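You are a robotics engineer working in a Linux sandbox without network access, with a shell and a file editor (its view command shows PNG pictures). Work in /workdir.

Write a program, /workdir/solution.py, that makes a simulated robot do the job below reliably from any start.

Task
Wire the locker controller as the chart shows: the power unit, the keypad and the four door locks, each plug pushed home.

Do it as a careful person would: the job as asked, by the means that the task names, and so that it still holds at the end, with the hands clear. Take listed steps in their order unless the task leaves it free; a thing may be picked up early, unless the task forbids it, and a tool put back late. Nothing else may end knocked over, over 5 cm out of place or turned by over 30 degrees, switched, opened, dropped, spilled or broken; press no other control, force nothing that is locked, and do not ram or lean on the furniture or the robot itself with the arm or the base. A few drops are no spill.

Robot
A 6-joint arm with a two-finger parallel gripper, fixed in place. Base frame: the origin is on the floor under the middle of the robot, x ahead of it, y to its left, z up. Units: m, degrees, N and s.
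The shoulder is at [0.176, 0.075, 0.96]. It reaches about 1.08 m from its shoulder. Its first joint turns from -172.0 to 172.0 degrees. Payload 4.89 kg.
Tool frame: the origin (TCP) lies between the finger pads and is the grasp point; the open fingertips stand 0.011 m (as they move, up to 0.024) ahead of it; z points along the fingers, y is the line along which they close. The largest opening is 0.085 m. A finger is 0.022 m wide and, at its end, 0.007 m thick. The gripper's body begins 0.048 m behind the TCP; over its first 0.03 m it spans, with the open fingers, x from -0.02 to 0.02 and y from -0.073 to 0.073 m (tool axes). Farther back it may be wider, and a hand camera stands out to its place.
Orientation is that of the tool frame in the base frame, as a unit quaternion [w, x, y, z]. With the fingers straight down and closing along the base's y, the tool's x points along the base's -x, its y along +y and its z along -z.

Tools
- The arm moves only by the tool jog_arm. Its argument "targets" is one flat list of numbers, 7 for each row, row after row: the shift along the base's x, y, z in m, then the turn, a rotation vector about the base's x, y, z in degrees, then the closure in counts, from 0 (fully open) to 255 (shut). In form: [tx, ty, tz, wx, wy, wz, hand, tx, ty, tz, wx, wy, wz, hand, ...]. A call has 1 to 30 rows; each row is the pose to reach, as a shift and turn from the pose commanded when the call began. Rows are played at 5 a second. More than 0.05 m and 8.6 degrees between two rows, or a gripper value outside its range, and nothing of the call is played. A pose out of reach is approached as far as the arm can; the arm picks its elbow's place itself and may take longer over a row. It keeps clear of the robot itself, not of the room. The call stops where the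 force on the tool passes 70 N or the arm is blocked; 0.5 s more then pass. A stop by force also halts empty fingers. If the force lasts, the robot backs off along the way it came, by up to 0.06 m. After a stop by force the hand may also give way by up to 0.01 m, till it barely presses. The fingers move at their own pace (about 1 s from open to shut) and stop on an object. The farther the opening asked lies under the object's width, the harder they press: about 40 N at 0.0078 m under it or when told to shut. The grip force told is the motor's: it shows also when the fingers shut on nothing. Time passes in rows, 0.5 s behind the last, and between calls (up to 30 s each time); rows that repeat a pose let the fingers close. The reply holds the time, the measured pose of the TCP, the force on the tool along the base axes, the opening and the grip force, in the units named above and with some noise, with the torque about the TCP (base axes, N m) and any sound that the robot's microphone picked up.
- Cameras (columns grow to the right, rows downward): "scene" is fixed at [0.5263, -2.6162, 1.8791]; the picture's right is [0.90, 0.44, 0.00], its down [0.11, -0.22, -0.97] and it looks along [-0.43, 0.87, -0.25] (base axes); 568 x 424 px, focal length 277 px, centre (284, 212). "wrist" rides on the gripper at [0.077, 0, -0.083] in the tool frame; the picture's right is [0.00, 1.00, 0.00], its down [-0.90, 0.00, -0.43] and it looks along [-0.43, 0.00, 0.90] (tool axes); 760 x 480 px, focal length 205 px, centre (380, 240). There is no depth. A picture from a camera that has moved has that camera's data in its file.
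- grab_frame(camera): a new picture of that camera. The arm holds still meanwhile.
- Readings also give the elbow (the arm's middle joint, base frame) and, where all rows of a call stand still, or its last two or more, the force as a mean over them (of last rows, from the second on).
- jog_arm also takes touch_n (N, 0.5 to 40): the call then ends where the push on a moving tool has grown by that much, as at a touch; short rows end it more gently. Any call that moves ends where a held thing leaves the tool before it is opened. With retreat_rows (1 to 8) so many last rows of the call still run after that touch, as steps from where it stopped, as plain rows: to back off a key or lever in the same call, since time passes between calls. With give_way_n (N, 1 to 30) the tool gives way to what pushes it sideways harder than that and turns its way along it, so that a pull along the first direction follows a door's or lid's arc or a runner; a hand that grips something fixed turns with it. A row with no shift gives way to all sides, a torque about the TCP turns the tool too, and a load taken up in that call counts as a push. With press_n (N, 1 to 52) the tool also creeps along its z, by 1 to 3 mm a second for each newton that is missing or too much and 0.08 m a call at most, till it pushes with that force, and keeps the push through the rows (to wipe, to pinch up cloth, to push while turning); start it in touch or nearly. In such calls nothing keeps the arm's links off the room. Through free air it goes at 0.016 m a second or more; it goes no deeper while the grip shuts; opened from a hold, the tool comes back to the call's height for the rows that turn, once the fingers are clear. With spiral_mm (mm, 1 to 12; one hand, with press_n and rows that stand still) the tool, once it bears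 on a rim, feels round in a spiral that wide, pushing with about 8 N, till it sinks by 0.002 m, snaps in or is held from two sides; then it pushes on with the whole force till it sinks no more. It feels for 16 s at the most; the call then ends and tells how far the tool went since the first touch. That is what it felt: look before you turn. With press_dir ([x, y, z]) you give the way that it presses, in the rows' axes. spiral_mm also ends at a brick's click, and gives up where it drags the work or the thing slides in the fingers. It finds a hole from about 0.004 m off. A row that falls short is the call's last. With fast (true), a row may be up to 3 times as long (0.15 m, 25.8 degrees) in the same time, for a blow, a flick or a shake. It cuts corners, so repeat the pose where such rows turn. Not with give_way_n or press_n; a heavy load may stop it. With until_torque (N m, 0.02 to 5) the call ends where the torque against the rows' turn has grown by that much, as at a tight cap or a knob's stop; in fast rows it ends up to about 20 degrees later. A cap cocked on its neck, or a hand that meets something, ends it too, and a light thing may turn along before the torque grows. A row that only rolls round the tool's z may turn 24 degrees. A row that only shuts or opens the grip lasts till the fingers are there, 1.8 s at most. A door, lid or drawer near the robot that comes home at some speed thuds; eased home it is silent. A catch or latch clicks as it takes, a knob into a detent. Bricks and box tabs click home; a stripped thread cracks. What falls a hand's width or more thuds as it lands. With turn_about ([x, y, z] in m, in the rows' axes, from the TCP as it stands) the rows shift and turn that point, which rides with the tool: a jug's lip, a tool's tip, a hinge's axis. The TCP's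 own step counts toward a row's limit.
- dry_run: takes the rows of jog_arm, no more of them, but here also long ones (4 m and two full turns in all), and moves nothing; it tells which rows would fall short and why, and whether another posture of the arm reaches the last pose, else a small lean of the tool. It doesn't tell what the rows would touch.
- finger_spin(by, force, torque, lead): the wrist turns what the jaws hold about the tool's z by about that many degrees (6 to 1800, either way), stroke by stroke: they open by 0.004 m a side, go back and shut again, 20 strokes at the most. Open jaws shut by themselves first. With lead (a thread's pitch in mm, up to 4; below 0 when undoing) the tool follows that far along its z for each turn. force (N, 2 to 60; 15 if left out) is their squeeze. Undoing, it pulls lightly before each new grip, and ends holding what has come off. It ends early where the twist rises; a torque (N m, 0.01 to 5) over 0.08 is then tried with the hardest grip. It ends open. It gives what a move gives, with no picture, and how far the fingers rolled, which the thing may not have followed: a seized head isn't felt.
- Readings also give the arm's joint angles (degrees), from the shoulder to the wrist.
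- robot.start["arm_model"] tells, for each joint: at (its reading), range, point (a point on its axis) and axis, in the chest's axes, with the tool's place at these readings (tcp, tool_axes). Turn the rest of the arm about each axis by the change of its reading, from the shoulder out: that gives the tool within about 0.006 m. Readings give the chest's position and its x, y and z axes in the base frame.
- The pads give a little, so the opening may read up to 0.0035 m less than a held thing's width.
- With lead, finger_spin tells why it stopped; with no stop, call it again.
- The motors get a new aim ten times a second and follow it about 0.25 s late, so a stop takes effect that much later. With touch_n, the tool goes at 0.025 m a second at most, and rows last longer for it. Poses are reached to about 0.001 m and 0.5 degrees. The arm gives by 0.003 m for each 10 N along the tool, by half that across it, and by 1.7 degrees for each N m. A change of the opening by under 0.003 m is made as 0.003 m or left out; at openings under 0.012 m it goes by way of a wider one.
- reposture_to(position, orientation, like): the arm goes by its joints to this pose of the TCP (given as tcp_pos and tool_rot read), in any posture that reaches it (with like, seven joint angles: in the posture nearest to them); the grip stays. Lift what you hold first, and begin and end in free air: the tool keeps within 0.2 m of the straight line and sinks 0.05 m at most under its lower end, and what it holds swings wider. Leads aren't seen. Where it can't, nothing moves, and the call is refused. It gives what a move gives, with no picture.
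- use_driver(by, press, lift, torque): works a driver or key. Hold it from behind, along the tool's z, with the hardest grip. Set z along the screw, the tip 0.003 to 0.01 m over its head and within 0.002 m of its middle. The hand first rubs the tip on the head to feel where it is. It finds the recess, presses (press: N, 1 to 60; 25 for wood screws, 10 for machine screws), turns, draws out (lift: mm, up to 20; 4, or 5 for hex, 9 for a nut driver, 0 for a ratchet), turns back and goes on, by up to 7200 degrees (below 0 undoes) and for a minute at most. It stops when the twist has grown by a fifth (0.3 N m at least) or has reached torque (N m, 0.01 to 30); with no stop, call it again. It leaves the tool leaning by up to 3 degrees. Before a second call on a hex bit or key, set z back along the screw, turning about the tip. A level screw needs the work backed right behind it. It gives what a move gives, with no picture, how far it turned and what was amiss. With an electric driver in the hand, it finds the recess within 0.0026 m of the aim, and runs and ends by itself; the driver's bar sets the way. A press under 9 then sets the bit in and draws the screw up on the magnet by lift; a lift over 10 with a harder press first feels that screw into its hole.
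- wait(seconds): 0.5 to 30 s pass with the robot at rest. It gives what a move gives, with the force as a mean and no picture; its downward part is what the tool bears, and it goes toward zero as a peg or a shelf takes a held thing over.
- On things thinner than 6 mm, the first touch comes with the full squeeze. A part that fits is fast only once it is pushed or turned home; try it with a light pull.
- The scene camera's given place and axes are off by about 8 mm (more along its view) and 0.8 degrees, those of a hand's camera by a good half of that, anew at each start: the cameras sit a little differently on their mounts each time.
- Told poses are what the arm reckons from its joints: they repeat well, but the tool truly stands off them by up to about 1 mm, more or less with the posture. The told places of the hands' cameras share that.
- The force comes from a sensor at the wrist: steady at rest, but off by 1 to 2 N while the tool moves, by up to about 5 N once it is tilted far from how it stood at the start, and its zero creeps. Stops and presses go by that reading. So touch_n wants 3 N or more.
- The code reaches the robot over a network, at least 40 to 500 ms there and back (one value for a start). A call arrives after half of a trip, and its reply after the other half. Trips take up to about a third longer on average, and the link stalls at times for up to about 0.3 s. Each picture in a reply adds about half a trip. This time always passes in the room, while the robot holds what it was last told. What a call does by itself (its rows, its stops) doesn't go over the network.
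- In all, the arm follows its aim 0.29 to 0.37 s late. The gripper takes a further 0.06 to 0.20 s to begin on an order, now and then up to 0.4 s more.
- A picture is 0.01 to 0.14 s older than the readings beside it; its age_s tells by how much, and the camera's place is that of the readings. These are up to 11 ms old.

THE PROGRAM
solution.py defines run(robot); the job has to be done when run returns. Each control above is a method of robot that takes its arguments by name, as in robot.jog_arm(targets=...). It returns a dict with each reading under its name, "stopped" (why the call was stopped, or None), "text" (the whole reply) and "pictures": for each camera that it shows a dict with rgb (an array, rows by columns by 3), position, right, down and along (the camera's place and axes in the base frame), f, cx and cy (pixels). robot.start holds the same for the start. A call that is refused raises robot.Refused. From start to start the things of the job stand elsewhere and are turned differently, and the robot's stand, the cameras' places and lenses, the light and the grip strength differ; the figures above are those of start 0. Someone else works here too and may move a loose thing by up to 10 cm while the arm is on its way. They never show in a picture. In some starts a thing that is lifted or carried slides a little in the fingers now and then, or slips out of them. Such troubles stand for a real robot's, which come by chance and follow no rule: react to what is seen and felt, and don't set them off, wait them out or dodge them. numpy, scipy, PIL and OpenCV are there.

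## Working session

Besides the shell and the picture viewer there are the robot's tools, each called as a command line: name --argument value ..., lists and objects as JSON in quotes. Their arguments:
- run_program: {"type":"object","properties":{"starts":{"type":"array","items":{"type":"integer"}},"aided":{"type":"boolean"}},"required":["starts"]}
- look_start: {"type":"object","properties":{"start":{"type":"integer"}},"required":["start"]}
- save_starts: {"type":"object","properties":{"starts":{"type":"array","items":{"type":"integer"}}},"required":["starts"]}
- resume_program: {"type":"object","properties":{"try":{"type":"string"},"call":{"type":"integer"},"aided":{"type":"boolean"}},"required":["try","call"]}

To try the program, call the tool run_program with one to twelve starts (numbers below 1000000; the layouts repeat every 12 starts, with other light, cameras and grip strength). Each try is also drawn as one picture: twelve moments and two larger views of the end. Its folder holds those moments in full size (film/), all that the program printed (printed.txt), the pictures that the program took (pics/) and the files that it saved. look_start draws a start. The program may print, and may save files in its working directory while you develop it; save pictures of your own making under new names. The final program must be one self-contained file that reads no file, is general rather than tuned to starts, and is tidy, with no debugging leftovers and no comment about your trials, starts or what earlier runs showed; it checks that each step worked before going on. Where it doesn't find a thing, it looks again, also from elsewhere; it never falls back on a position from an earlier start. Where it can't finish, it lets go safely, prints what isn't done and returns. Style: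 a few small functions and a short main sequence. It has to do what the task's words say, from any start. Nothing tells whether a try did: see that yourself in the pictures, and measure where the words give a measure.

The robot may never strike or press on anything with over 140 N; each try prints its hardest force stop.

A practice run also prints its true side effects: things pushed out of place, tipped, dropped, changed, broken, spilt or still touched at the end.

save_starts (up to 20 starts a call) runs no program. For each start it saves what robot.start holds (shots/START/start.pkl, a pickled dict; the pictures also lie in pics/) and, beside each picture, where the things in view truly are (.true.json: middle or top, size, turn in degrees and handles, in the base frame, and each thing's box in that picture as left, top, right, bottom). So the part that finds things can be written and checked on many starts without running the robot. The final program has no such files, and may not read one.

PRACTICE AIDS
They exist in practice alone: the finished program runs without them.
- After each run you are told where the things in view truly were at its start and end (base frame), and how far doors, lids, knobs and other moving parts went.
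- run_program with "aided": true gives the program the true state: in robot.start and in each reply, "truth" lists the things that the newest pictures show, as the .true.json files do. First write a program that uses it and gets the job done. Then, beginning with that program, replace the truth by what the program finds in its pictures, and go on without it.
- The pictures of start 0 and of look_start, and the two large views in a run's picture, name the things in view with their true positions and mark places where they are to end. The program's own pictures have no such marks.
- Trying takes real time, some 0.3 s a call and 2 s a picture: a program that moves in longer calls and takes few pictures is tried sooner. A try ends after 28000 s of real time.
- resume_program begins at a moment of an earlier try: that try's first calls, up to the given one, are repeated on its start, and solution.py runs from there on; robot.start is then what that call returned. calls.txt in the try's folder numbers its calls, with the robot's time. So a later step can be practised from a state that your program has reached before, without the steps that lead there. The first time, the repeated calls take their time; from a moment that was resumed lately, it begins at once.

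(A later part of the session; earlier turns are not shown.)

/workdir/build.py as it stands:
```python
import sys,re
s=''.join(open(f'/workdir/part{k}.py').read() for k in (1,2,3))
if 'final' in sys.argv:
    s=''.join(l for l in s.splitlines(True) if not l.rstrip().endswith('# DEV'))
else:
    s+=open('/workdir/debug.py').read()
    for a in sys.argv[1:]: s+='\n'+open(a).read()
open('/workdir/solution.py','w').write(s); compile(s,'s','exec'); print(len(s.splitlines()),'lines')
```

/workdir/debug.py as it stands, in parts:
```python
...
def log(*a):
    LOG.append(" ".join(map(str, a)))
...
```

```bash
cd /workdir && cat > lg.py <<'EOF'
import sys,re
def blocks(run):
    t=open(f'/workdir/runs/{run}/log.txt').read().replace('np.float64','').replace('stopped in row','row').replace('the force on the tool changed by as much as was asked; the commanded pose now lies ','touch ').replace(' p0.0 r0.0','')
    out=[]
    for b in re.split(r'\n(?=#)',t):
        L=[l for i,l in enumerate(b.split('\n')) if not l.startswith('  plan') or not any(x.startswith('  plan') for x in b.split('\n')[i+1:])]
        out.append('\n'.join(L))
    return out
if __name__=='__main__':
    mode=sys.argv[1]
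    for run in sys.argv[2:]:
        print('==',run); B=blocks(run)[1:]
        for b in B:
            odd='FAILED' in b or b.count('relaxed')>1 or 'heard' in b or 'stopped' in b
            if mode=='a' or mode=='f' and odd: print(b if b is not B[-1] else b.split('  seated?')[0])
            elif mode=='s': print(b.split('\n')[0],'FAILED' if 'FAILED' in b else '')
EOF
python3 lg.py a 011_start0 | head -60;  python3 lg.py f 011_start1 011_start7 011_start10
```

```text
== 011_start0
# power unit black(-75,491,87d s0.89) call 39 of 12
  look black(-75,491,87d s0.71) truth [-0.4 -0.8 -0.5 y1 t90]
  look black(-75,490,88d s0.73) truth [0.1 -0.6 -0.5 y0 t90]
  both black(-75,491,88d s0.73) [-74.8 491.0 -0.7 y87.6 p-1.5 r-0.0] 1.0 truth [-0.5 -0.6 0.2 y0 t90]
  plan [0.0, 10, 0]
  width 0.016 [-0.5 -0.1  0.8]
  lifted 0.016
  standoff 0 0.016 truth [-0.1 -0.3 0.1 y0 t88] [  0.454 -15.012]
  push [0.1 -0.1 0.2 y-0.0 p0.1 r0.1] [-1.8 -0.6  0.3]  snap
  relaxed [0.1 -0.1 0.2 y-0.0 p0.1 r0.1] [-1.8 -0.6  0.3]
  seated? [0.4 -0.0 0.0 y0.6] 0.71 1.0 truth [-0.1 -0.5 1.0 y-0 t88]
# keypad white(-56,-405,-79d s0.93) call 66 of 11
  look white(-56,-405,-80d s0.87) truth [0.7 -0.5 -0.5 y-0 t90]
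  look white(-56,-404,-80d s0.81) truth [1.3 -0.4 -0.5 y0 t90]
  both white(-56,-405,-80d s0.84) [-55.7 -404.6 -0.2 y-80.1 p-0.2 r-0.0] 1.0 truth [0.6 -0.5 -0.4 y0 t90]
  plan [(4.8), 46, 0]
  width 0.016 [1.8 0.4 3. ]
  lifted 0.016
  standoff -1 0.016 truth [-0.2 -0.4 -0.2 y-0 t89] [  0.794 -68.207]
  push [-4.4 -0.2 0.3 y-0.9 p-0.0 r-0.7] [ 2.  -2.  -0.4] 
  push [0.7 -0.8 0.4 y-0.8 p0.3 r-0.6] [-1.3  0.   0. ]  snap
  relaxed [0.7 -0.8 0.4 y-0.8 p0.3 r-0.6] [-1.3  0.   0. ]
  seated? [0.6 -0.8 0.0 y0.7] 0.85 1.0 truth [-0.0 -1.4 -0.0 y-0 t89]
# POWER black(-85,101,-99d s0.79) call 92 of 10
  look black(-85,101,-97d s0.73) truth [-0.2 0.4 -0.5 y-1 t90]
  look black(-84,102,-98d s0.62) truth [-0.0 0.1 -0.5 y-0 t90]
  both black(-84,101,-97d s0.71) [-84.4 100.8 -1.2 y-97.4 p1.0 r0.0] 0.67 truth [-0.7 0.1 0.7 y-1 t90]
  plan [0.0, 10, 0]
  width 0.016 [0.4 0.1 1.1]
  lifted 0.016
  standoff 0 0.016 truth [-1.1 -0.3 1.2 y-0 t91] [  0.533 -40.574]
  push [1.0 -0.1 -1.1 y-0.1 p0.9 r0.1] [-0.8 -1.5 -2.4]  snap
  relaxed [1.0 -0.1 -1.1 y-0.1 p0.9 r0.1] [-0.8 -1.5 -2.4]
  seated? [0.4 -0.2 0.0 y0.1] 0.48 1.0 truth [-0.3 -0.6 -0.0 y-0 t91]
# KEYS white(-125,-85,81d s0.96) call 117 of 9
  look white(-125,-85,81d s0.91) truth [0.1 0.4 -0.5 y-0 t90]
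  look white(-125,-85,81d s0.92) truth [0.1 0.0 -0.5 y-0 t90]
  both white(-125,-85,81d s0.91) [-125.3 -85.1 0.7 y81.3 p0.1 r0.0] 1.0 truth [0.5 0.0 -1.2 y-0 t90]
  plan [0.0, 10, 0]
  width 0.016 [-0.8  0.1  0.6]
  lifted 0.016
  standoff 0 0.016 truth [0.4 -0.1 -1.1 y0 t90] [  0.651 -51.874]
  push [-0.4 -0.1 1.0 y-0.2 p0.7 r0.0] [-1.6 -1.1  0.6]  snap
  relaxed [-0.4 -0.1 1.0 y-0.2 p0.7 r0.0] [-1.6 -1.1  0.6]
  seated? [0.7 -0.5 0.0 y0.2] 0.91 1.0 truth [0.1 -1.4 -0.0 y-0 t90]
# lock 1 red(-121,497,88d s0.83) call 143 of 8
  look red(-120,498,88d s0.75) truth [-0.2 -0.9 -0.5 y-0 t90]
  look red(-121,497,88d s0.76) truth [0.2 -1.0 -0.5 y-0 t90]
  both red(-120,497,88d s0.75) [-120.5 497.5 0.0 y88.2 p-0.9 r-0.0] 1.0 truth [0.0 -1.0 -0.6 y-0 t90]
  plan [0.0, 10, 0]
  width 0.016 [-1.3  0.1  1.2]
  lifted 0.016
  standoff 0 0.016 truth [0.5 -0.1 -0.9 y0 t90] [  0.464 -26.296]
  push [-0.1 -0.1 0.6 y-0.1 p0.4 r0.0] [-1.7  0.3  2.5]  snap
  relaxed [-0.1 -0.1 0.6 y-0.1 p0.4 r0.0] [-1.7  0.3  2.5]
  seated? [0.3 -0.3 0.0 y-0.1] 0.78 1.0 truth [0.4 -0.8 -0.0 y-0 t90]
# B red(-132,123,-78d s0.86) call 170 of 7
  look red(-132,123,-79d s0.77) truth [0.9 -0.2 -0.5 y-0 t90]
  look red(-132,123,-79d s0.77) truth [0.9 -0.3 -0.5 y-0 t90]
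== 011_start1
# keypad white(-105,-376,-68d s0.95) call 120 of 9
  look white(-105,-376,-69d s0.85) truth [-1.2 0.1 -1.0 y0 t90]
  look white(-105,-376,-69d s0.84) truth [-0.7 0.7 -1.0 y0 t90]
  both white(-105,-376,-69d s0.83) [-105.3 -375.6 0.6 y-69.4 p-0.3 r0.0] 1.0 truth [-0.3 0.6 -1.7 y0 t90]
  plan [(5.0), 46, 0]
  width 0.0159 [-0.6  0.1 -1.4]
  lifted 0.0159
  standoff -2 0.0159 truth [-1.1 0.3 -1.0 y0 t90] [  0.789 -66.696]
  push [-7.3 0.5 0.9 y-1.9 p0.2 r-1.7] [-1.7  0.4  1.3] 
  relaxed [-7.3 0.5 0.9 y-1.9 p0.2 r-1.7] [-1.7  0.4  1.3]
  push [-7.6 -0.1 0.4 y-1.8 p0.6 r-1.6] [-1.8  0.7  0. ] 
  relaxed [-7.6 -0.1 0.4 y-1.8 p0.6 r-1.6] [-1.8  0.7  0. ]
  push [-8.3 0.6 -1.0 y-1.5 p0.9 r-1.9] [-1.7  0.4  0.1] 
  relaxed [-8.3 0.6 -1.0 y-1.5 p0.9 r-1.9] [-1.7  0.4  0.1]
  push [0.6 -0.6 0.8 y-1.9 p0.1 r-1.9] [-1.2 -1.2  1.4]  snap
  relaxed [0.6 -0.6 0.8 y-1.9 p0.1 r-1.9] [-1.2 -1.2  1.4]
  seated? [0.3 -0.3 0.0 y-1.0] 0.82 1.0 truth [-0.0 1.2 -0.5 y-1 t90]
# A green(-65,19,44d s0.62) call 302 of 3
  look green(-66,19,44d s0.45) truth [0.8 0.8 -1.0 y2 t90]
  look green(-66,20,46d s0.53) truth [0.5 0.5 -1.0 y1 t90]
  both green(-65,20,46d s0.50) [-65.5 19.7 0.4 y45.8 p-2.1 r-0.0] 0.98 truth [0.4 0.5 -1.5 y0 t90]
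  plan [0.0, 10, 0]
  width 0.0159 [1.6 1.1 4.1]
  lifted 0.0159
   stopped: row 5: touch [-1.2 -2.6 -3.9] {'touch_n': 12} call 314
   stopped: row 2: touch [-0.9 -0.4 -0.6] {'touch_n': 12} call 315
  put down at [-0.104  0.052]
   stopped: row 12: the force on the tool changed by as much as was asked; the commanded pose now lie [-0.7 -0.3  1.7] {'touch_n': 6} call 318
  FAILED
== 011_start7
# KEYS white(-32,29,84d s0.95) call 152 of 8
  look white(-32,28,85d s0.91) truth [-0.6 0.4 -0.8 y-1 t90]
  look white(-32,28,84d s0.93) truth [-0.7 0.2 -0.8 y-0 t90]
  both white(-32,28,85d s0.92) [-32.1 27.7 0.5 y84.7 p-0.7 r-0.0] 1.0 truth [-0.4 0.1 -1.3 y-1 t90]
  plan [3.0, 10, -10]
  width 0.0167 [ 0.2 -0.6  2.7]
  lifted 0.0167
  put down at [-0.104 -0.08 ]
  FAILED
# A green(-111,-15,85d s0.59) call 341 of 2
  plan [0.0, 10, 0]
  FAILED
== 011_start10
# C green(-180,15,117d s0.89) call 287 of 3
  look green(-181,15,-62d s0.54) truth [-2.4 0.9 -0.3 y179 t90]
  plan [0.0, 10, 0]
  FAILED
```

```bash
cd /workdir && python3 lg.py s 011_start4 011_start9; python3 lg.py f 011_start4 011_start9 | grep -v "  look\|relaxed" | cut -c1-150
```

```text
== 011_start4
# lock 1 yellow(-161,501,81d s0.85) call 47 of 12 
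# POWER black(-30,18,-91d s0.86) call 76 of 11 
# power unit black(-41,390,69d s0.84) call 104 of 10 
# lock 4 blue(-150,-518,-82d s0.77) call 137 of 9 
# keypad white(-38,-435,-88d s0.92) call 164 of 8 FAILED
# KEYS white(-38,-22,88d s0.94) call 188 of 8 FAILED
# KEYS white(-106,-65,35d s0.86) call 245 of 8 
# A green(-94,57,94d s0.75) call 272 of 7 
# lock 2 red(-183,340,104d s0.89) call 299 of 6 
# keypad white(-117,-356,-18d s0.96) call 329 of 5 
# D red(-92,-26,-54d s0.86) call 357 of 4 
# lock 3 green(-82,-245,-75d s0.50) call 388 of 3 FAILED
# B yellow(-232,13,-155d s0.93) call 397 of 3 
# lock 3 green(-81,-245,-75d s0.49) call 429 of 2 FAILED
# C blue(-203,-112,61d s0.91) call 438 of 2 FAILED
# C blue(-100,-59,16d s0.76) call 498 of 2 
# lock 3 green(-86,-251,101d s0.49) call 526 of 1 FAILED
# lock 3 green(-86,-250,100d s0.53) call 537 of 1 FAILED
# lock 3 green(-86,-250,100d s0.51) call 546 of 1 FAILED
== 011_start9
# POWER black(-58,64,-86d s0.88) call 61 of 11 
# KEYS white(-76,-12,94d s0.95) call 105 of 10 
# lock 4 green(-166,-445,-108d s0.93) call 148 of 10 
# lock 1 yellow(-183,489,98d s0.89) call 178 of 9 
# lock 3 blue(-143,-348,-85d s0.84) call 205 of 8 
# power unit black(-99,405,75d s0.87) call 232 of 7 
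# keypad white(-45,-384,-58d s0.96) call 268 of 6 
# C green(-25,-60,31d s0.65) call 312 of 5 FAILED
# B yellow(-121,92,-50d s0.92) call 337 of 5 
# lock 2 red(-35,365,75d s0.73) call 365 of 4 FAILED
# A blue(-187,34,70d s0.91) call 385 of 4 
# lock 2 red(-35,366,76d s0.71) call 412 of 3 FAILED
# C green(-25,-60,31d s0.66) call 446 of 3 FAILED
# D red(-131,5,-105d s0.89) call 455 of 3 
# C green(-26,-60,-140d s0.51) call 501 of 2 FAILED
# lock 2 red(-70,242,62d s0.70) call 528 of 2 FAILED
# C green(-26,-61,-140d s0.54) call 567 of 2 FAILED
# lock 2 red(-58,186,38d s0.58) call 594 of 2 FAILED
== 011_start4
# power unit black(-41,390,69d s0.84) call 104 of 10
  both black(-40,390,69d s0.70) [-40.4 389.9 0.3 y69.3 p-1.4 r-0.0] 1.0 truth [-0.3 -0.6 -0.5 y-0 t90]
  plan [0.0, 10, 0]
  width 0.016 [ 0.1  0.3 -0.4]
  lifted 0.016
  standoff 0 0.016 truth [0.4 -0.9 0.1 y0 t88] [ 0.456 -9.894]
  push [-8.9 -0.4 0.3 y0.4 p0.8 r-0.2] [-0.3  0.1  0.1] 
  push [-4.7 -0.5 -1.3 y-0.3 p0.6 r-0.1] [-0.8  0.6 -2.5] 
  push [-1.1 -0.4 -1.4 y-0.1 p0.8 r0.2] [-4.5  1.1 -0.1]  snap
  seated? [-0.6 0.0 0.0 y0.7] 0.68 1.0 truth [-0.5 -0.9 0.3 y0 t89]
# keypad white(-38,-435,-88d s0.92) call 164 of 8
  both white(-38,-435,-89d s0.89) [-38.0 -435.4 -0.6 y-88.7 p0.6 r-0.0] 1.0 truth [0.9 -0.4 0.4 y-0 t90]
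  plan [(5.0), 28, 10]
  width 0.0168 [ 1.6 -2.3  1.4]
  lifted 0.0168
  put down at [-0.112 -0.311]
  FAILED
# KEYS white(-38,-22,88d s0.94) call 188 of 8
  both white(-38,-23,88d s0.91) [-38.4 -23.1 0.4 y87.8 p-0.7 r-0.0] 1.0 truth [0.0 -0.3 -0.6 y-1 t90]
  plan [1.5, 10, -5]
  width 0.0163 [-0.1  0.6 -0.4]
  lifted 0.0163
  standoff 0 0.0163 truth [0.4 -0.3 0.6 y1 t89] [  0.617 -48.857]
  push [-6.9 -0.4 0.1 y-0.4 p0.6 r-0.1] [-1.7 -2.4 -0.5] 
  push [-8.9 0.5 -1.0 y0.0 p0.8 r0.1] [-0.5  0.1  0.2] 
  push [-9.4 0.6 0.3 y-0.3 p0.8 r0.3] [-1.8  0.3 -0.2] 
  push [-9.3 0.0 -0.2 y0.5 p1.0 r0.1] [-1.3  0.4 -0.1] 
  push [-6.7 0.4 0.1 y0.0 p0.7 r-0.1] [-1.5 -0.1 -0.6] 
  push [-9.2 0.8 0.2 y-0.1 p0.6 r0.3] [-1.3 -0.4  0.1] 
  put down at [-0.116 -0.08 ]
  FAILED
# lock 3 green(-82,-245,-75d s0.50) call 388 of 3
  plan [0.0, 10, 0]
  FAILED
# lock 3 green(-81,-245,-75d s0.49) call 429 of 2
  plan [0.0, 10, 0]
  FAILED
# C blue(-203,-112,61d s0.91) call 438 of 2
  both blue(-203,-113,62d s0.66) [-203.1 -112.9 -0.5 y62.0 p-1.9 r-0.0] 1.0 truth [-0.6 0.1 0.2 y-1 t90]
  plan [0.0, 10, 0]
  width 0.016 [ 0.5  0.8 -0.2]
  lifted 0.016
  standoff 0 0.016 truth [-0.2 -1.0 0.6 y0 t88] [  0.567 -44.767]
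  push [-3.9 -0.7 0.5 y-0.2 p0.3 r0.2] [-1.6  1.3  1.2] 
  push [-3.4 -0.7 0.6 y-0.1 p0.5 r0.4] [-2.5  1.   2. ] 
  push [-5.2 -0.8 -1.7 y0.3 p0.9 r0.2] [-0.7 -0.1 -2. ] 
  push [-3.6 -0.5 -1.6 y0.0 p1.0 r0.1] [ 0.1 -3.1 -3.7] 
  push [-12.5 -0.4 -0.3 y-0.1 p0.4 r0.1] [-0.9  0.4  0.2] 
  push [-5.2 -1.3 1.3 y-0.6 p0.4 r-0.2] [-2.1 -2.   0.9] 
  push [-4.1 -1.2 1.0 y-0.4 p0.3 r0.0] [-2.8 -1.6  0.6] 
  push [-4.8 0.8 1.1 y0.2 p0.3 r0.1] [-1.1  1.2  1.8] 
  push [-4.2 0.9 1.1 y0.1 p0.6 r0.1] [-1.1  0.1  2.4] 
  push [-12.6 -0.3 -0.2 y0.0 p0.4 r0.1] [-1.2  0.1 -0.1] 
  put down at [-0.14  -0.004]
  FAILED
   heard  thud call 493
# lock 3 green(-86,-251,101d s0.49) call 526 of 1
  plan [0.0, 10, 0]
  FAILED
# lock 3 green(-86,-250,100d s0.53) call 537 of 1
  plan [0.0, 10, 0]
  FAILED
# lock 3 green(-86,-250,100d s0.51) call 546 of 1
  plan [0.0, 10, 0]
  FAILED

== 011_start9
# power unit black(-99,405,75d s0.87) call 232 of 7
  both black(-99,405,75d s0.75) [-98.5 405.2 0.2 y75.1 p-0.8 r0.0] 1.0 truth [0.2 0.6 -0.4 y0 t90]
  plan [0.0, 10, 0]
  width 0.0161 [ 1.3 -0.2  0.3]
  lifted 0.0161
  standoff 0 0.0161 truth [-1.3 0.3 0.6 y1 t89] [  0.402 -16.386]
  push [-7.8 0.3 -0.3 y-0.3 p0.4 r0.2] [-2.2 -0.4  1. ] 
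  push [-2.5 0.1 -1.8 y-0.3 p0.7 r0.0] [ 1.2 -1.1 -2.8] 
  push [0.0 -0.2 -1.8 y-0.2 p0.6 r0.1] [-4.6  0.6 -2.3]  snap
  seated? [-1.7 0.4 0.0 y0.5] 0.45 1.0 truth [-0.9 0.7 0.3 y0 t89]
# C green(-25,-60,31d s0.65) call 312 of 5
  plan [1.5, 10, -5]
  FAILED
# lock 2 red(-35,365,75d s0.73) call 365 of 4
  both red(-36,365,76d s0.66) [-35.7 364.9 0.3 y75.5 p-2.2 r-0.0] 1.0 truth [0.4 0.8 -0.6 y-0 t90]
  plan [1.5, 10, -5]
  width 0.0164 [ 0.4 -0.3  0.2]
   stopped: row 2: touch [ 0.8  0.1 -1.4] {'touch_n': 10} call 377
  FAILED
# lock 2 red(-35,366,76d s0.71) call 412 of 3
  both red(-36,366,75d s0.61) [-35.5 365.7 1.2 y75.4 p-2.1 r-0.0] 1.0 truth [1.2 -0.3 -1.5 y-0 t90]
  plan [1.5, 10, -5]
  width 0.0164 [ 0.8 -0.4 -0.6]
   stopped: row 2: touch [-0.2  0.5 -0.9] {'touch_n': 10} call 422
  FAILED
# C green(-25,-60,31d s0.66) call 446 of 3
  plan [1.5, 10, -5]
  FAILED
# C green(-26,-60,-140d s0.51) call 501 of 2
  plan [(90.4), 16, 5]
  FAILED
# lock 2 red(-70,242,62d s0.70) call 528 of 2
  both red(-71,242,67d s0.65) [-70.5 242.4 0.1 y67.1 p-2.8 r-0.0] 1.0 truth [0.5 0.4 -0.4 y0 t90]
  plan [0.0, 10, 0]
  width 0.0161 [ 0.4 -0.6  0.7]
  lifted 0.0161
   stopped: row 11: the force on the tool changed by as much as was asked; the commanded pose now lie [ 0.   5.9 -2.9] {'touch_n': 12} call 539
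   stopped: row 1: touch [ 0.3  8.2 -4.8] {'touch_n': 12} call 540
  put down at [-0.112  0.152]
   stopped: row 1: touch [ 2.7  8.9 -4.6] {'touch_n': 12} call 542
   stopped: row 5: touch [ 3.7  7.3 -2.8] {'touch_n': 6} call 543
  FAILED
# C green(-26,-61,-140d s0.54) call 567 of 2
  plan [(86.8), 16, 5]
  FAILED
# lock 2 red(-58,186,38d s0.58) call 594 of 2
  plan [0.0, 10, 0]
  FAILED
```

```bash
cd /workdir && ls && wc -l part*.py debug.py build.py && cat part1.py
```

```text
ba.py
base0.py
build.py
cal.pkl
debug.py
dev.py
fr.py
kin.py
lg.py
mont.py
o1.txt
o2.txt
part1.py
part2.py
part2_old.py
part3.py
pics
rec.py
runs
shots
so.py
solution.py
start0
t1.py
t10.py
t11.py
t2.py
t3.py
t4.py
t5.py
t6.py
t7.py
t8.py
t9.py
  213 part1.py
  162 part2.py
  143 part2_old.py
  432 part3.py
   39 debug.py
    8 build.py
  997 total
"""Wires the locker controller as its chart shows.

Work is done in the bench frame: the origin is on the bench top under the middle of the
controller's front, x points into the sockets, y to the left, z up. Poses are 4x4 matrices.
A plug's frame sits in the middle of its body, with x toward its pin.
"""
import itertools
from collections import Counter, namedtuple

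import cv2
import numpy as np
from numpy.linalg import inv, norm
from scipy import ndimage
from scipy.optimize import least_squares, linear_sum_assignment
from scipy.spatial.transform import Rotation

# The equipment, in m. Socket offsets only centre the search for each socket.
SOCKETS = {
    "power unit": (0.39, "round"), "lock 1": (0.275, "square"), "lock 2": (0.185, "square"),
    "POWER": (0.10, "round"), "A": (0.06, "square"), "B": (0.02, "square"),
    "C": (-0.02, "square"), "D": (-0.06, "square"), "KEYS": (-0.10, "flat"),
    "lock 3": (-0.185, "square"), "lock 4": (-0.275, "square"), "keypad": (-0.39, "flat"),
}
MOUTH = {"round": (0.0062, 0.0062), "square": (0.0128, 0.0092), "flat": (0.0132, 0.0057)}
SOCKET_HEIGHT, DEVICE_HEIGHT = 0.032, 0.050
LID = (0.076, 0.246)


# ---------------------------------------------------------------- geometry

def pose(position=(0, 0, 0), yaw=0.0, pitch=0.0, roll=0.0):
    matrix = np.eye(4)
    matrix[:3, :3] = Rotation.from_euler("ZYX", [yaw, pitch, roll], degrees=True).as_matrix()
    matrix[:3, 3] = position
    return matrix


def hand(position, yaw=0.0, lean=0.0):
    """Fingers down and leaning forward along yaw, with the camera behind them."""
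    return pose(position, yaw, 180 - lean)


def twist(vector):
    """The pose of a shift (m) followed by a rotation vector (rad)."""
    matrix = pose(vector[:3])
    matrix[:3, :3] = Rotation.from_rotvec(vector[3:6]).as_matrix()
    return matrix


def turned(matrix, point, yaw):
    """A pose, turned about the vertical through a point."""
    return pose(point, yaw) @ pose(-point) @ matrix


def heading(vector):
    return np.degrees(np.arctan2(vector[1], vector[0]))


def apply(matrix, points):
    return np.asarray(points) @ matrix[:3, :3].T + matrix[:3, 3]


class View(namedtuple("View", "rgb camera f centre shares", defaults=[None])):
    """A picture with its camera's pose and, once tinted, each pixel's share of each lead's colour."""

    def moved(self, before=np.eye(4), after=np.eye(4)):
        return self._replace(camera=before @ self.camera @ after)

    def project(self, points):
        local = (points - self.camera[:3, 3]) @ self.camera[:3, :3]
        return self.centre + self.f * local[..., :2] / np.maximum(local[..., 2:], 1e-6)

    def rays(self, pixels):
        local = np.insert((pixels - self.centre) / self.f, 2, 1.0, axis=-1)
        return local / norm(local, axis=-1, keepdims=True) @ self.camera[:3, :3].T

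    def sample(self, points, image=None):
        """What the picture shows at a grid of points."""
        pixels = self.project(points).clip(-9, 9999).astype(np.float32)
        image = self.rgb if image is None else image
        return cv2.remap(image.astype(np.float32), pixels[..., 0], pixels[..., 1], cv2.INTER_LINEAR)


def grid(xs, ys, zs):
    """Points of a plane: one of the three arguments is a number."""
    return np.stack(np.meshgrid(xs, ys, zs, indexing="ij"), -1).squeeze()


def view_of(picture):
    camera = pose(picture["position"])
    camera[:3, :3] = Rotation.from_matrix(np.c_[picture["right"], picture["down"], picture["along"]]).as_matrix()
    return View(picture["rgb"], camera, picture["f"], np.array([picture["cx"], picture["cy"]]) - 0.5)


# ---------------------------------------------------------------- devices and chart

def green_mask(rgb):
    red, green, blue = np.moveaxis(cv2.GaussianBlur(rgb.astype(np.float32), (0, 0), 0.8) + 4, -1, 0)
    return ((green ** 2 > 1.7 * red * blue) & (green > 1.15 * red)).astype(np.uint8)


def find_controller(view):
    """The bench frame as the controller's green lid gives it, or None. The lid's size tells its depth."""
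    step, eye = 0.002, view.camera[:3, 3]
    points = grid(np.arange(-0.6, 1.3, step), np.arange(-1.3, 1.3, step), 0.8)
    mask = cv2.morphologyEx(green_mask(view.sample(points)), cv2.MORPH_CLOSE, np.ones((5, 5)))
    found = []
    for contour in cv2.findContours(mask, cv2.RETR_EXTERNAL, cv2.CHAIN_APPROX_NONE)[0]:
        corners = points[0, 0] + step * np.c_[cv2.boxPoints(cv2.minAreaRect(contour))[:, ::-1], np.zeros(4)]
        short, long = sorted(np.diff(corners[:3], axis=0), key=norm)
        scale = LID[1] / max(norm(long), step)
        misfit = abs(scale * norm(short) - LID[0])
        if 0.8 < scale < 1.25 and misfit < 0.015:
            middle = eye + scale * (corners.mean(0) - eye)
            inward = short / norm(short) * np.sign(short @ middle)
            front = middle - inward * (LID[0] / 2 + 0.003) - (0, 0, DEVICE_HEIGHT)
            found.append((misfit, pose(front, heading(inward))))
    return min(found, key=lambda item: item[0])[1] if found else None


def socket_template(kind, dark_face, step):
    y, z = np.meshgrid(np.arange(-0.011, 0.0111, step), np.arange(-0.008, 0.0081, step), indexing="ij")
    width, height = MOUTH[kind]
    outside = np.hypot(y, z) - width / 2 if kind == "round" else np.maximum(abs(y) - width / 2, abs(z) - height / 2)
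    shade = np.where(outside < 0, 0.0, np.where(outside < 0.001, 1.0, 0.07 if dark_face else 0.85))
    return ndimage.gaussian_filter(shade, 0.0005 / step).astype(np.float32)


def spot_socket(view, name, guess, reach):
    """The pixel of a socket's middle, looked for within reach of guess, or None."""
    step = 0.00025
    ray = guess - view.camera[:3, 3]
    pixel = view.project(guess)
    if norm(ray) > 0.27 or ray[0] < 0.5 * norm(ray) or not (
            40 < pixel[0] < 720 and 25 < pixel[1] < 232 + 0.3 * max(abs(pixel[0] - 380) - 50, 0)):
        return None
    kind = SOCKETS[name][1]
    template = socket_template(kind, name.isupper() or name == "keypad", step)
    ys, zs = (guess[k] + np.arange(-reach - half, reach + half, step) for k, half in ((1, 0.011), (2, 0.008)))
    face = cv2.GaussianBlur(view.sample(grid(guess[0], ys, zs)).mean(-1), (0, 0), 1.0)
    score = cv2.matchTemplate(face, template, cv2.TM_CCOEFF_NORMED)
    peak = np.unravel_index(score.argmax(), score.shape)
    if score[peak] < 0.6 or min(peak) < 2 or min(np.subtract(score.shape, peak)) < 3:
        return None
    row, column = np.add(ndimage.center_of_mass(np.maximum(score - 0.85 * score[peak], 0)),
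                         np.subtract(template.shape, 1) / 2)
    return view.project(np.array([guess[0], ys[0] + row * step, zs[0] + column * step]))


def adjust(views, sockets, mount, reach):
    """Refines the sockets' places together with the way the camera sits on its mount."""
    sightings = []
    for index, view in enumerate(views):
        for number, name in enumerate(SOCKETS):
            pixel = spot_socket(view.moved(after=twist(mount)), name, sockets[number], reach)
            if pixel is not None:
                sightings.append((index, number, *pixel))
    sightings = np.array(sightings).reshape(-1, 4)
    which_view, which_socket = sightings[:, :2].astype(int).T

    def errors(unknowns):
        places = unknowns[6:].reshape(-1, 3)
        pixels = np.array([view.moved(after=twist(unknowns[:6])).project(places) for view in views])
        return np.r_[(pixels[which_view, which_socket] - sightings[:, 2:]).ravel(),
                     20 * unknowns[:6], 2 * (places - sockets).ravel()]

    fit = least_squares(errors, np.r_[mount, sockets.ravel()], loss="soft_l1", f_scale=0.3, x_scale=0.001)
    misses = norm(fit.fun[:2 * len(sightings)].reshape(-1, 2), axis=1)
    support = np.bincount(which_socket[misses < 1.0], minlength=len(SOCKETS))
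    return fit.x[6:].reshape(-1, 3), fit.x[:6], support


def row_frame(sockets):
    """The bench frame that a row of sockets gives."""
    slope, offset = np.polyfit(sockets[:, 1], sockets[:, 0], 1)
    middle = sockets[[name.isupper() for name in SOCKETS]].mean(0)
    return pose([offset + slope * middle[1], middle[1], sockets[:, 2].mean() - SOCKET_HEIGHT],
                -np.degrees(np.arctan(slope)))


GLYPHS = {"A": ".###. .###. ##.## ##.## ##### ##### ##.##", "B": "####. ##.## ##.## ####. ##.## ##.## #####",
          "C": ".###. ##.## ##.## ##... ##.## ##.## .###.", "D": "####. ##.## ##.## ##.## ##.## ##.## ####."}


def letter_on(view, hull):
    """The white letter on one of the chart's green tags, upright and scaled to 10 x 14."""
    corners = cv2.approxPolyN(hull, 4).reshape(4, 2).astype(np.float32)
    offsets = corners - corners.mean(0)
    corners = corners[np.argsort(np.arctan2(offsets[:, 1], offsets[:, 0]))]
    warp = cv2.getPerspectiveTransform(corners, np.float32([[240, 90], [0, 90], [0, 0], [240, 0]]))
    tag = cv2.warpPerspective(view.rgb[..., 0].astype(np.float32), warp, (240, 90), flags=cv2.INTER_CUBIC)[7:-7, 70:-70]
    rows, columns = np.nonzero(tag > (np.median(tag) + np.percentile(tag, 97)) / 2)
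    letter = tag[rows.min():rows.max() + 1, columns.min():columns.max() + 1]
    return cv2.resize(letter, (10, 14), interpolation=cv2.INTER_AREA)


def read_chart(view):
    """The letters beside LOCK 1 to LOCK 4, or None."""
    count, labels, stats, middles = cv2.connectedComponentsWithStats(green_mask(view.rgb))
    tags = []
    for k in sorted(range(1, count), key=lambda k: -middles[k, 1]):
        if 400 < stats[k, 4] < 12000:
            hull = cv2.convexHull(cv2.findNonZero((labels == k).astype(np.uint8)))
            if 0.77 < stats[k, 4] / cv2.contourArea(hull) < 0.97:
                tags.append(hull)
    if len(tags) != 4:
        return None
    glyphs = [np.kron([[c == "#" for c in row] for row in rows.split()], np.ones((2, 2))) for rows in GLYPHS.values()]
    glyphs = np.array([ndimage.gaussian_filter(glyph, 1.0, mode="constant").ravel() for glyph in glyphs])
    letters = np.array([letter_on(view, tag).ravel() for tag in tags])
    likeness = np.corrcoef(letters - letters.mean(0), glyphs - glyphs.mean(0))[:4, 4:]
    rows, columns = linear_sum_assignment(-likeness)
    return [list(GLYPHS)[k] for k in columns] if likeness[rows, columns].min() > 0.2 else None
```

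```bash
cd /workdir && cat part2.py
```

```text
# ---------------------------------------------------------------- plugs

# Each lead's look against the bench top: log red/green, log blue/green, half the log brightness.
TINTS = {"black": (0.15, -0.08, -0.44), "white": (0.16, -0.16, 0.22), "red": (1.08, -0.21, -0.16),
         "yellow": (0.36, -1.27, -0.02), "green": (-0.51, -0.54, -0.18), "blue": (-0.21, 0.40, -0.09)}
COLOURED = ("red", "yellow", "green", "blue")
PINS = {"round": (0.009, 0.005, 0.005), "square": (0.012, 0.0113, 0.0078), "flat": (0.008, 0.011, 0.0045)}
BODY = np.array([0.028, 0.016, 0.015])
TAIL = -0.026

Plug = namedtuple("Plug", "colour pose score")


def pin_of(colour):
    return PINS[{"black": "round", "white": "flat"}.get(colour, "square")]


def box(size, middle=(0, 0, 0)):
    return np.array(list(itertools.product((-0.5, 0.5), repeat=3))) * size + middle


def ring(x, radius):
    return [(x, radius * np.cos(angle), radius * np.sin(angle)) for angle in np.arange(8) * np.pi / 4]


def tinted(view):
    """The view with its colour shares, judged against the bench top around each pixel."""
    logs = np.log(cv2.GaussianBlur(view.rgb.astype(np.float32), (0, 0), 0.6) + 8)
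    tints = logs @ np.float32([[1, 0, 1 / 6], [-1, -1, 1 / 6], [0, 1, 1 / 6]])
    coarse = cv2.resize(tints, None, fx=0.125, fy=0.125, interpolation=cv2.INTER_AREA)
    rays = view.rays(grid(np.arange(4, tints.shape[0], 8), np.arange(4, tints.shape[1], 8), 0)[..., 1::-1])
    hits = view.camera[:3, 3] + rays * view.camera[2, 3] / np.maximum(-rays[..., 2:], 1e-6)
    bench = (hits[..., 0] > -0.29) & (hits[..., 0] < -0.01) & (abs(hits[..., 1]) < 0.6)
    bench[30:] = False
    usual = np.median(coarse[bench] if bench.any() else coarse.reshape(-1, 3), axis=0)
    bare = (bench & (norm(coarse - usual, axis=-1) < 0.12)).astype(np.float32)[..., None]
    local = (ndimage.gaussian_filter(coarse * bare, (5, 5, 0)) + 0.02 * usual) / (
        ndimage.gaussian_filter(bare, (5, 5, 0)) + 0.02)
    tints -= cv2.resize(local, tints.shape[1::-1])
    return view._replace(shares={colour: share(tints, colour) for colour in TINTS})


def share(tints, colour):
    """How much of a pixel has this colour, from 0 to 1."""
    axis = np.float32(TINTS[colour])
    along = tints @ axis / (axis @ axis)
    across = norm(tints - along[..., None] * axis, axis=-1) / norm(axis)
    return np.clip((along - 0.3) / 0.4, 0, 1) * np.clip(3.5 - 5 * across / np.maximum(along, 0.8), 0, 1)


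def cover(view, points, pixels, rim=0.0):
    """How much of each pixel a convex body covers, from 0 to 1. rim rounds it out, in m."""
    corners = view.project(points)
    corners = corners[cv2.convexHull(corners.astype(np.float32), returnPoints=False).ravel()]
    edges = np.roll(corners, -1, axis=0) - corners
    normals = edges[:, ::-1] * (1, -1) / (norm(edges, axis=1, keepdims=True) + 1e-9)
    outside = (np.tensordot(normals, pixels, (1, 2)) - (corners * normals).sum(1)[:, None, None]).max(0)
    scale = view.f / max((points[0] - view.camera[:3, 3]) @ view.camera[:3, 2], 0.01)
    return 0.5 - 0.5 * np.tanh((outside - rim * scale) / 0.6)


def drawing(view, colour, plug_pose, pixels):
    """One layer for each part of a plug that has a shade of its own."""
    def part(points, rim=0.0):
        return cover(view, apply(plug_pose, points), pixels, rim)

    length, width, height = pin_of(colour)
    toward = np.sign(apply(inv(plug_pose), view.camera[:3, 3])[0])
    pin = [part(box((length, width, height), ((BODY[0] + length) / 2, 0, 0))),
           part(box((length - 0.001, width, 0), ((BODY[0] + length - 0.001) / 2, 0, height / 2)))]
    body = [part(box(BODY - 0.002), 0.0008), part(box((0, 0.015, 0.014), (toward * 0.0137, 0, 0))),
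            part(box((0.0262, 0.0147, 0), (0, 0, 0.007)))]
    relief = [part(ring(-BODY[0] / 2, 0.005) + ring(TAIL, 0.0023))]
    near, far = (pin, relief) if toward > 0 else (relief, pin)
    return np.dstack([layer * (1 - body[0]) for layer in far] + [layer * (1 - near[0]) for layer in body] + near)


def detail(image, blur):
    """The image without its grain and its soft shadows."""
    image = image.astype(np.float64)
    return cv2.GaussianBlur(image, (0, 0), blur) - cv2.GaussianBlur(image, (0, 0), 2 * blur + 1.2)


def patch(view, colour, plug_pose, blur, half_width, pin=True):
    """The pixels round a plug, which of them count, and their detail."""
    ahead = pin_of(colour)[0] if pin else -0.011
    region = apply(plug_pose, box((0.044 + ahead, 2 * half_width, 0.019), (ahead / 2, 0, 0)))
    corners, size = view.project(region), view.rgb.shape[1::-1]
    left, top = np.clip(corners.min(0) - 4, 0, np.subtract(size, 9)).astype(int)
    right, bottom = np.clip(corners.max(0) + 5, (left + 9, top + 9), size).astype(int)
    pixels = np.dstack(np.meshgrid(np.arange(left, right), np.arange(top, bottom))).astype(float)
    cord = cover(view, apply(plug_pose, ring(TAIL + 0.002, 0.004) + ring(TAIL - 0.02, 0.009)), pixels)
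    others = sum(view.shares[other][top:bottom, left:right] for other in COLOURED if other != colour)
    keep = (cover(view, region, pixels) > 0.5) & (cord < 0.5) & ~ndimage.binary_dilation(others > 0.5, iterations=3)
    return pixels, keep, detail(view.rgb[top:bottom, left:right], blur)[keep]


def fit_plug(views, colour, guess, spread, blurs=(0.8,), half_width=0.012, pin=True):
    """Fits a plug's drawing to pictures. spread: how far off the guess may be (x, y, z, roll, pitch, yaw)."""
    spread = np.array(spread)
    free, change = np.flatnonzero(spread), np.zeros(6)

    def misfits(values):
        change[free] = values
        errors = []
        for view, (pixels, keep, seen) in zip(views, patches):
            drawn = detail(drawing(view, colour, guess @ twist(change), pixels), blur)[keep]
            shades = np.linalg.solve(drawn.T @ drawn + 0.01 * np.eye(6), drawn.T @ seen)
            errors.append((drawn @ shades - seen).ravel() / (seen.std() + 1e-6))
        return np.concatenate(errors + [1.5 * values / spread[free]])

    for blur in blurs:
        patches = [patch(view, colour, guess @ twist(change), blur, half_width, pin) for view in views]
        if min(len(seen) for _, _, seen in patches) < 60:
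            return Plug(colour, guess, 0.0)
        fit = least_squares(misfits, change[free], x_scale=spread[free], loss="soft_l1", max_nfev=10, ftol=1e-3)
        errors = misfits(fit.x)[:-len(free)]
    return Plug(colour, guess @ twist(change), 1 - np.mean(errors ** 2))


def cord_behind(view, colour, plug_pose):
    """How well a cord of the plug's colour leaves from its tail, from 0 to 1."""
    points = apply(plug_pose, grid(np.arange(TAIL - 0.012, TAIL, 0.001), np.arange(-0.005, 0.0051, 0.001), -0.001))
    return view.sample(points, view.shares[colour]).max(1).mean()


def filled(view, colour, plug_pose):
    """How much of a plug's top shows its colour, from 0 to 1."""
    top = grid(np.arange(-0.011, 0.0111, 0.002), np.arange(-0.006, 0.0061, 0.002), 0.006)
    return view.sample(apply(plug_pose, top), view.shares[colour]).mean()


def lying_plug(view, colour, spot):
    """The plug of this colour that lies flat on the bench at about this spot."""
    line = grid(np.arange(-0.014, 0.0141, 0.002), np.arange(-0.006, 0.0061, 0.002), 0.005)
    guess = max((pose([*spot, BODY[2] / 2], yaw) for yaw in range(0, 180, 10)),
                key=lambda guess: view.sample(apply(guess, line), view.shares[colour]).mean())
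    fits = [fit_plug([view], colour, guess @ pose(yaw=turn) @ pose((ahead, 0, 0)), (0.01, 0.01, 0, 0, 0, 0.5), (1.6, 0.8))
            for turn in (0, 180) for ahead in (0.001, 0.007)]
    fits = [plug._replace(score=plug.score * min(filled(view, colour, plug.pose) / 0.7, 1)) for plug in fits]
    return max(fits, key=lambda plug: plug.score + 0.15 * cord_behind(view, colour, plug.pose))


def in_sight(view, points):
    """Whether points show in the picture, clear of the fingers."""
    column, row = np.moveaxis(view.project(points), -1, 0)
    return (column > 12) & (column < 748) & (row > 10) & (row < 236 + 0.4 * np.maximum(abs(column - 380) - 50, 0))


def find_plugs(view, colour, middle, radius):
    """The loose plugs of one colour within radius of middle."""
    step = 0.002
    span = np.arange(-radius, radius, step)
    points = grid(middle[0] + span, middle[1] + span, 0.010)
    seen = view.sample(points, view.shares[colour]) * (in_sight(view, points) & (points[..., 0] < -0.008))
    blobs = ndimage.gaussian_filter(seen, 0.005 / step) - ndimage.gaussian_filter(seen, 0.018 / step)
    peaks = np.argwhere((blobs == ndimage.maximum_filter(blobs, 11)) & (blobs > 0.26))
    peaks = sorted(peaks, key=lambda peak: -blobs[tuple(peak)])[:4]
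    plugs = [lying_plug(view, colour, points[tuple(peak)][:2]) for peak in peaks]
    return [plug for plug in plugs if plug.score > 0.42 and plug.pose[0, 3] + 0.02 * abs(plug.pose[0, 0]) < 0]
```

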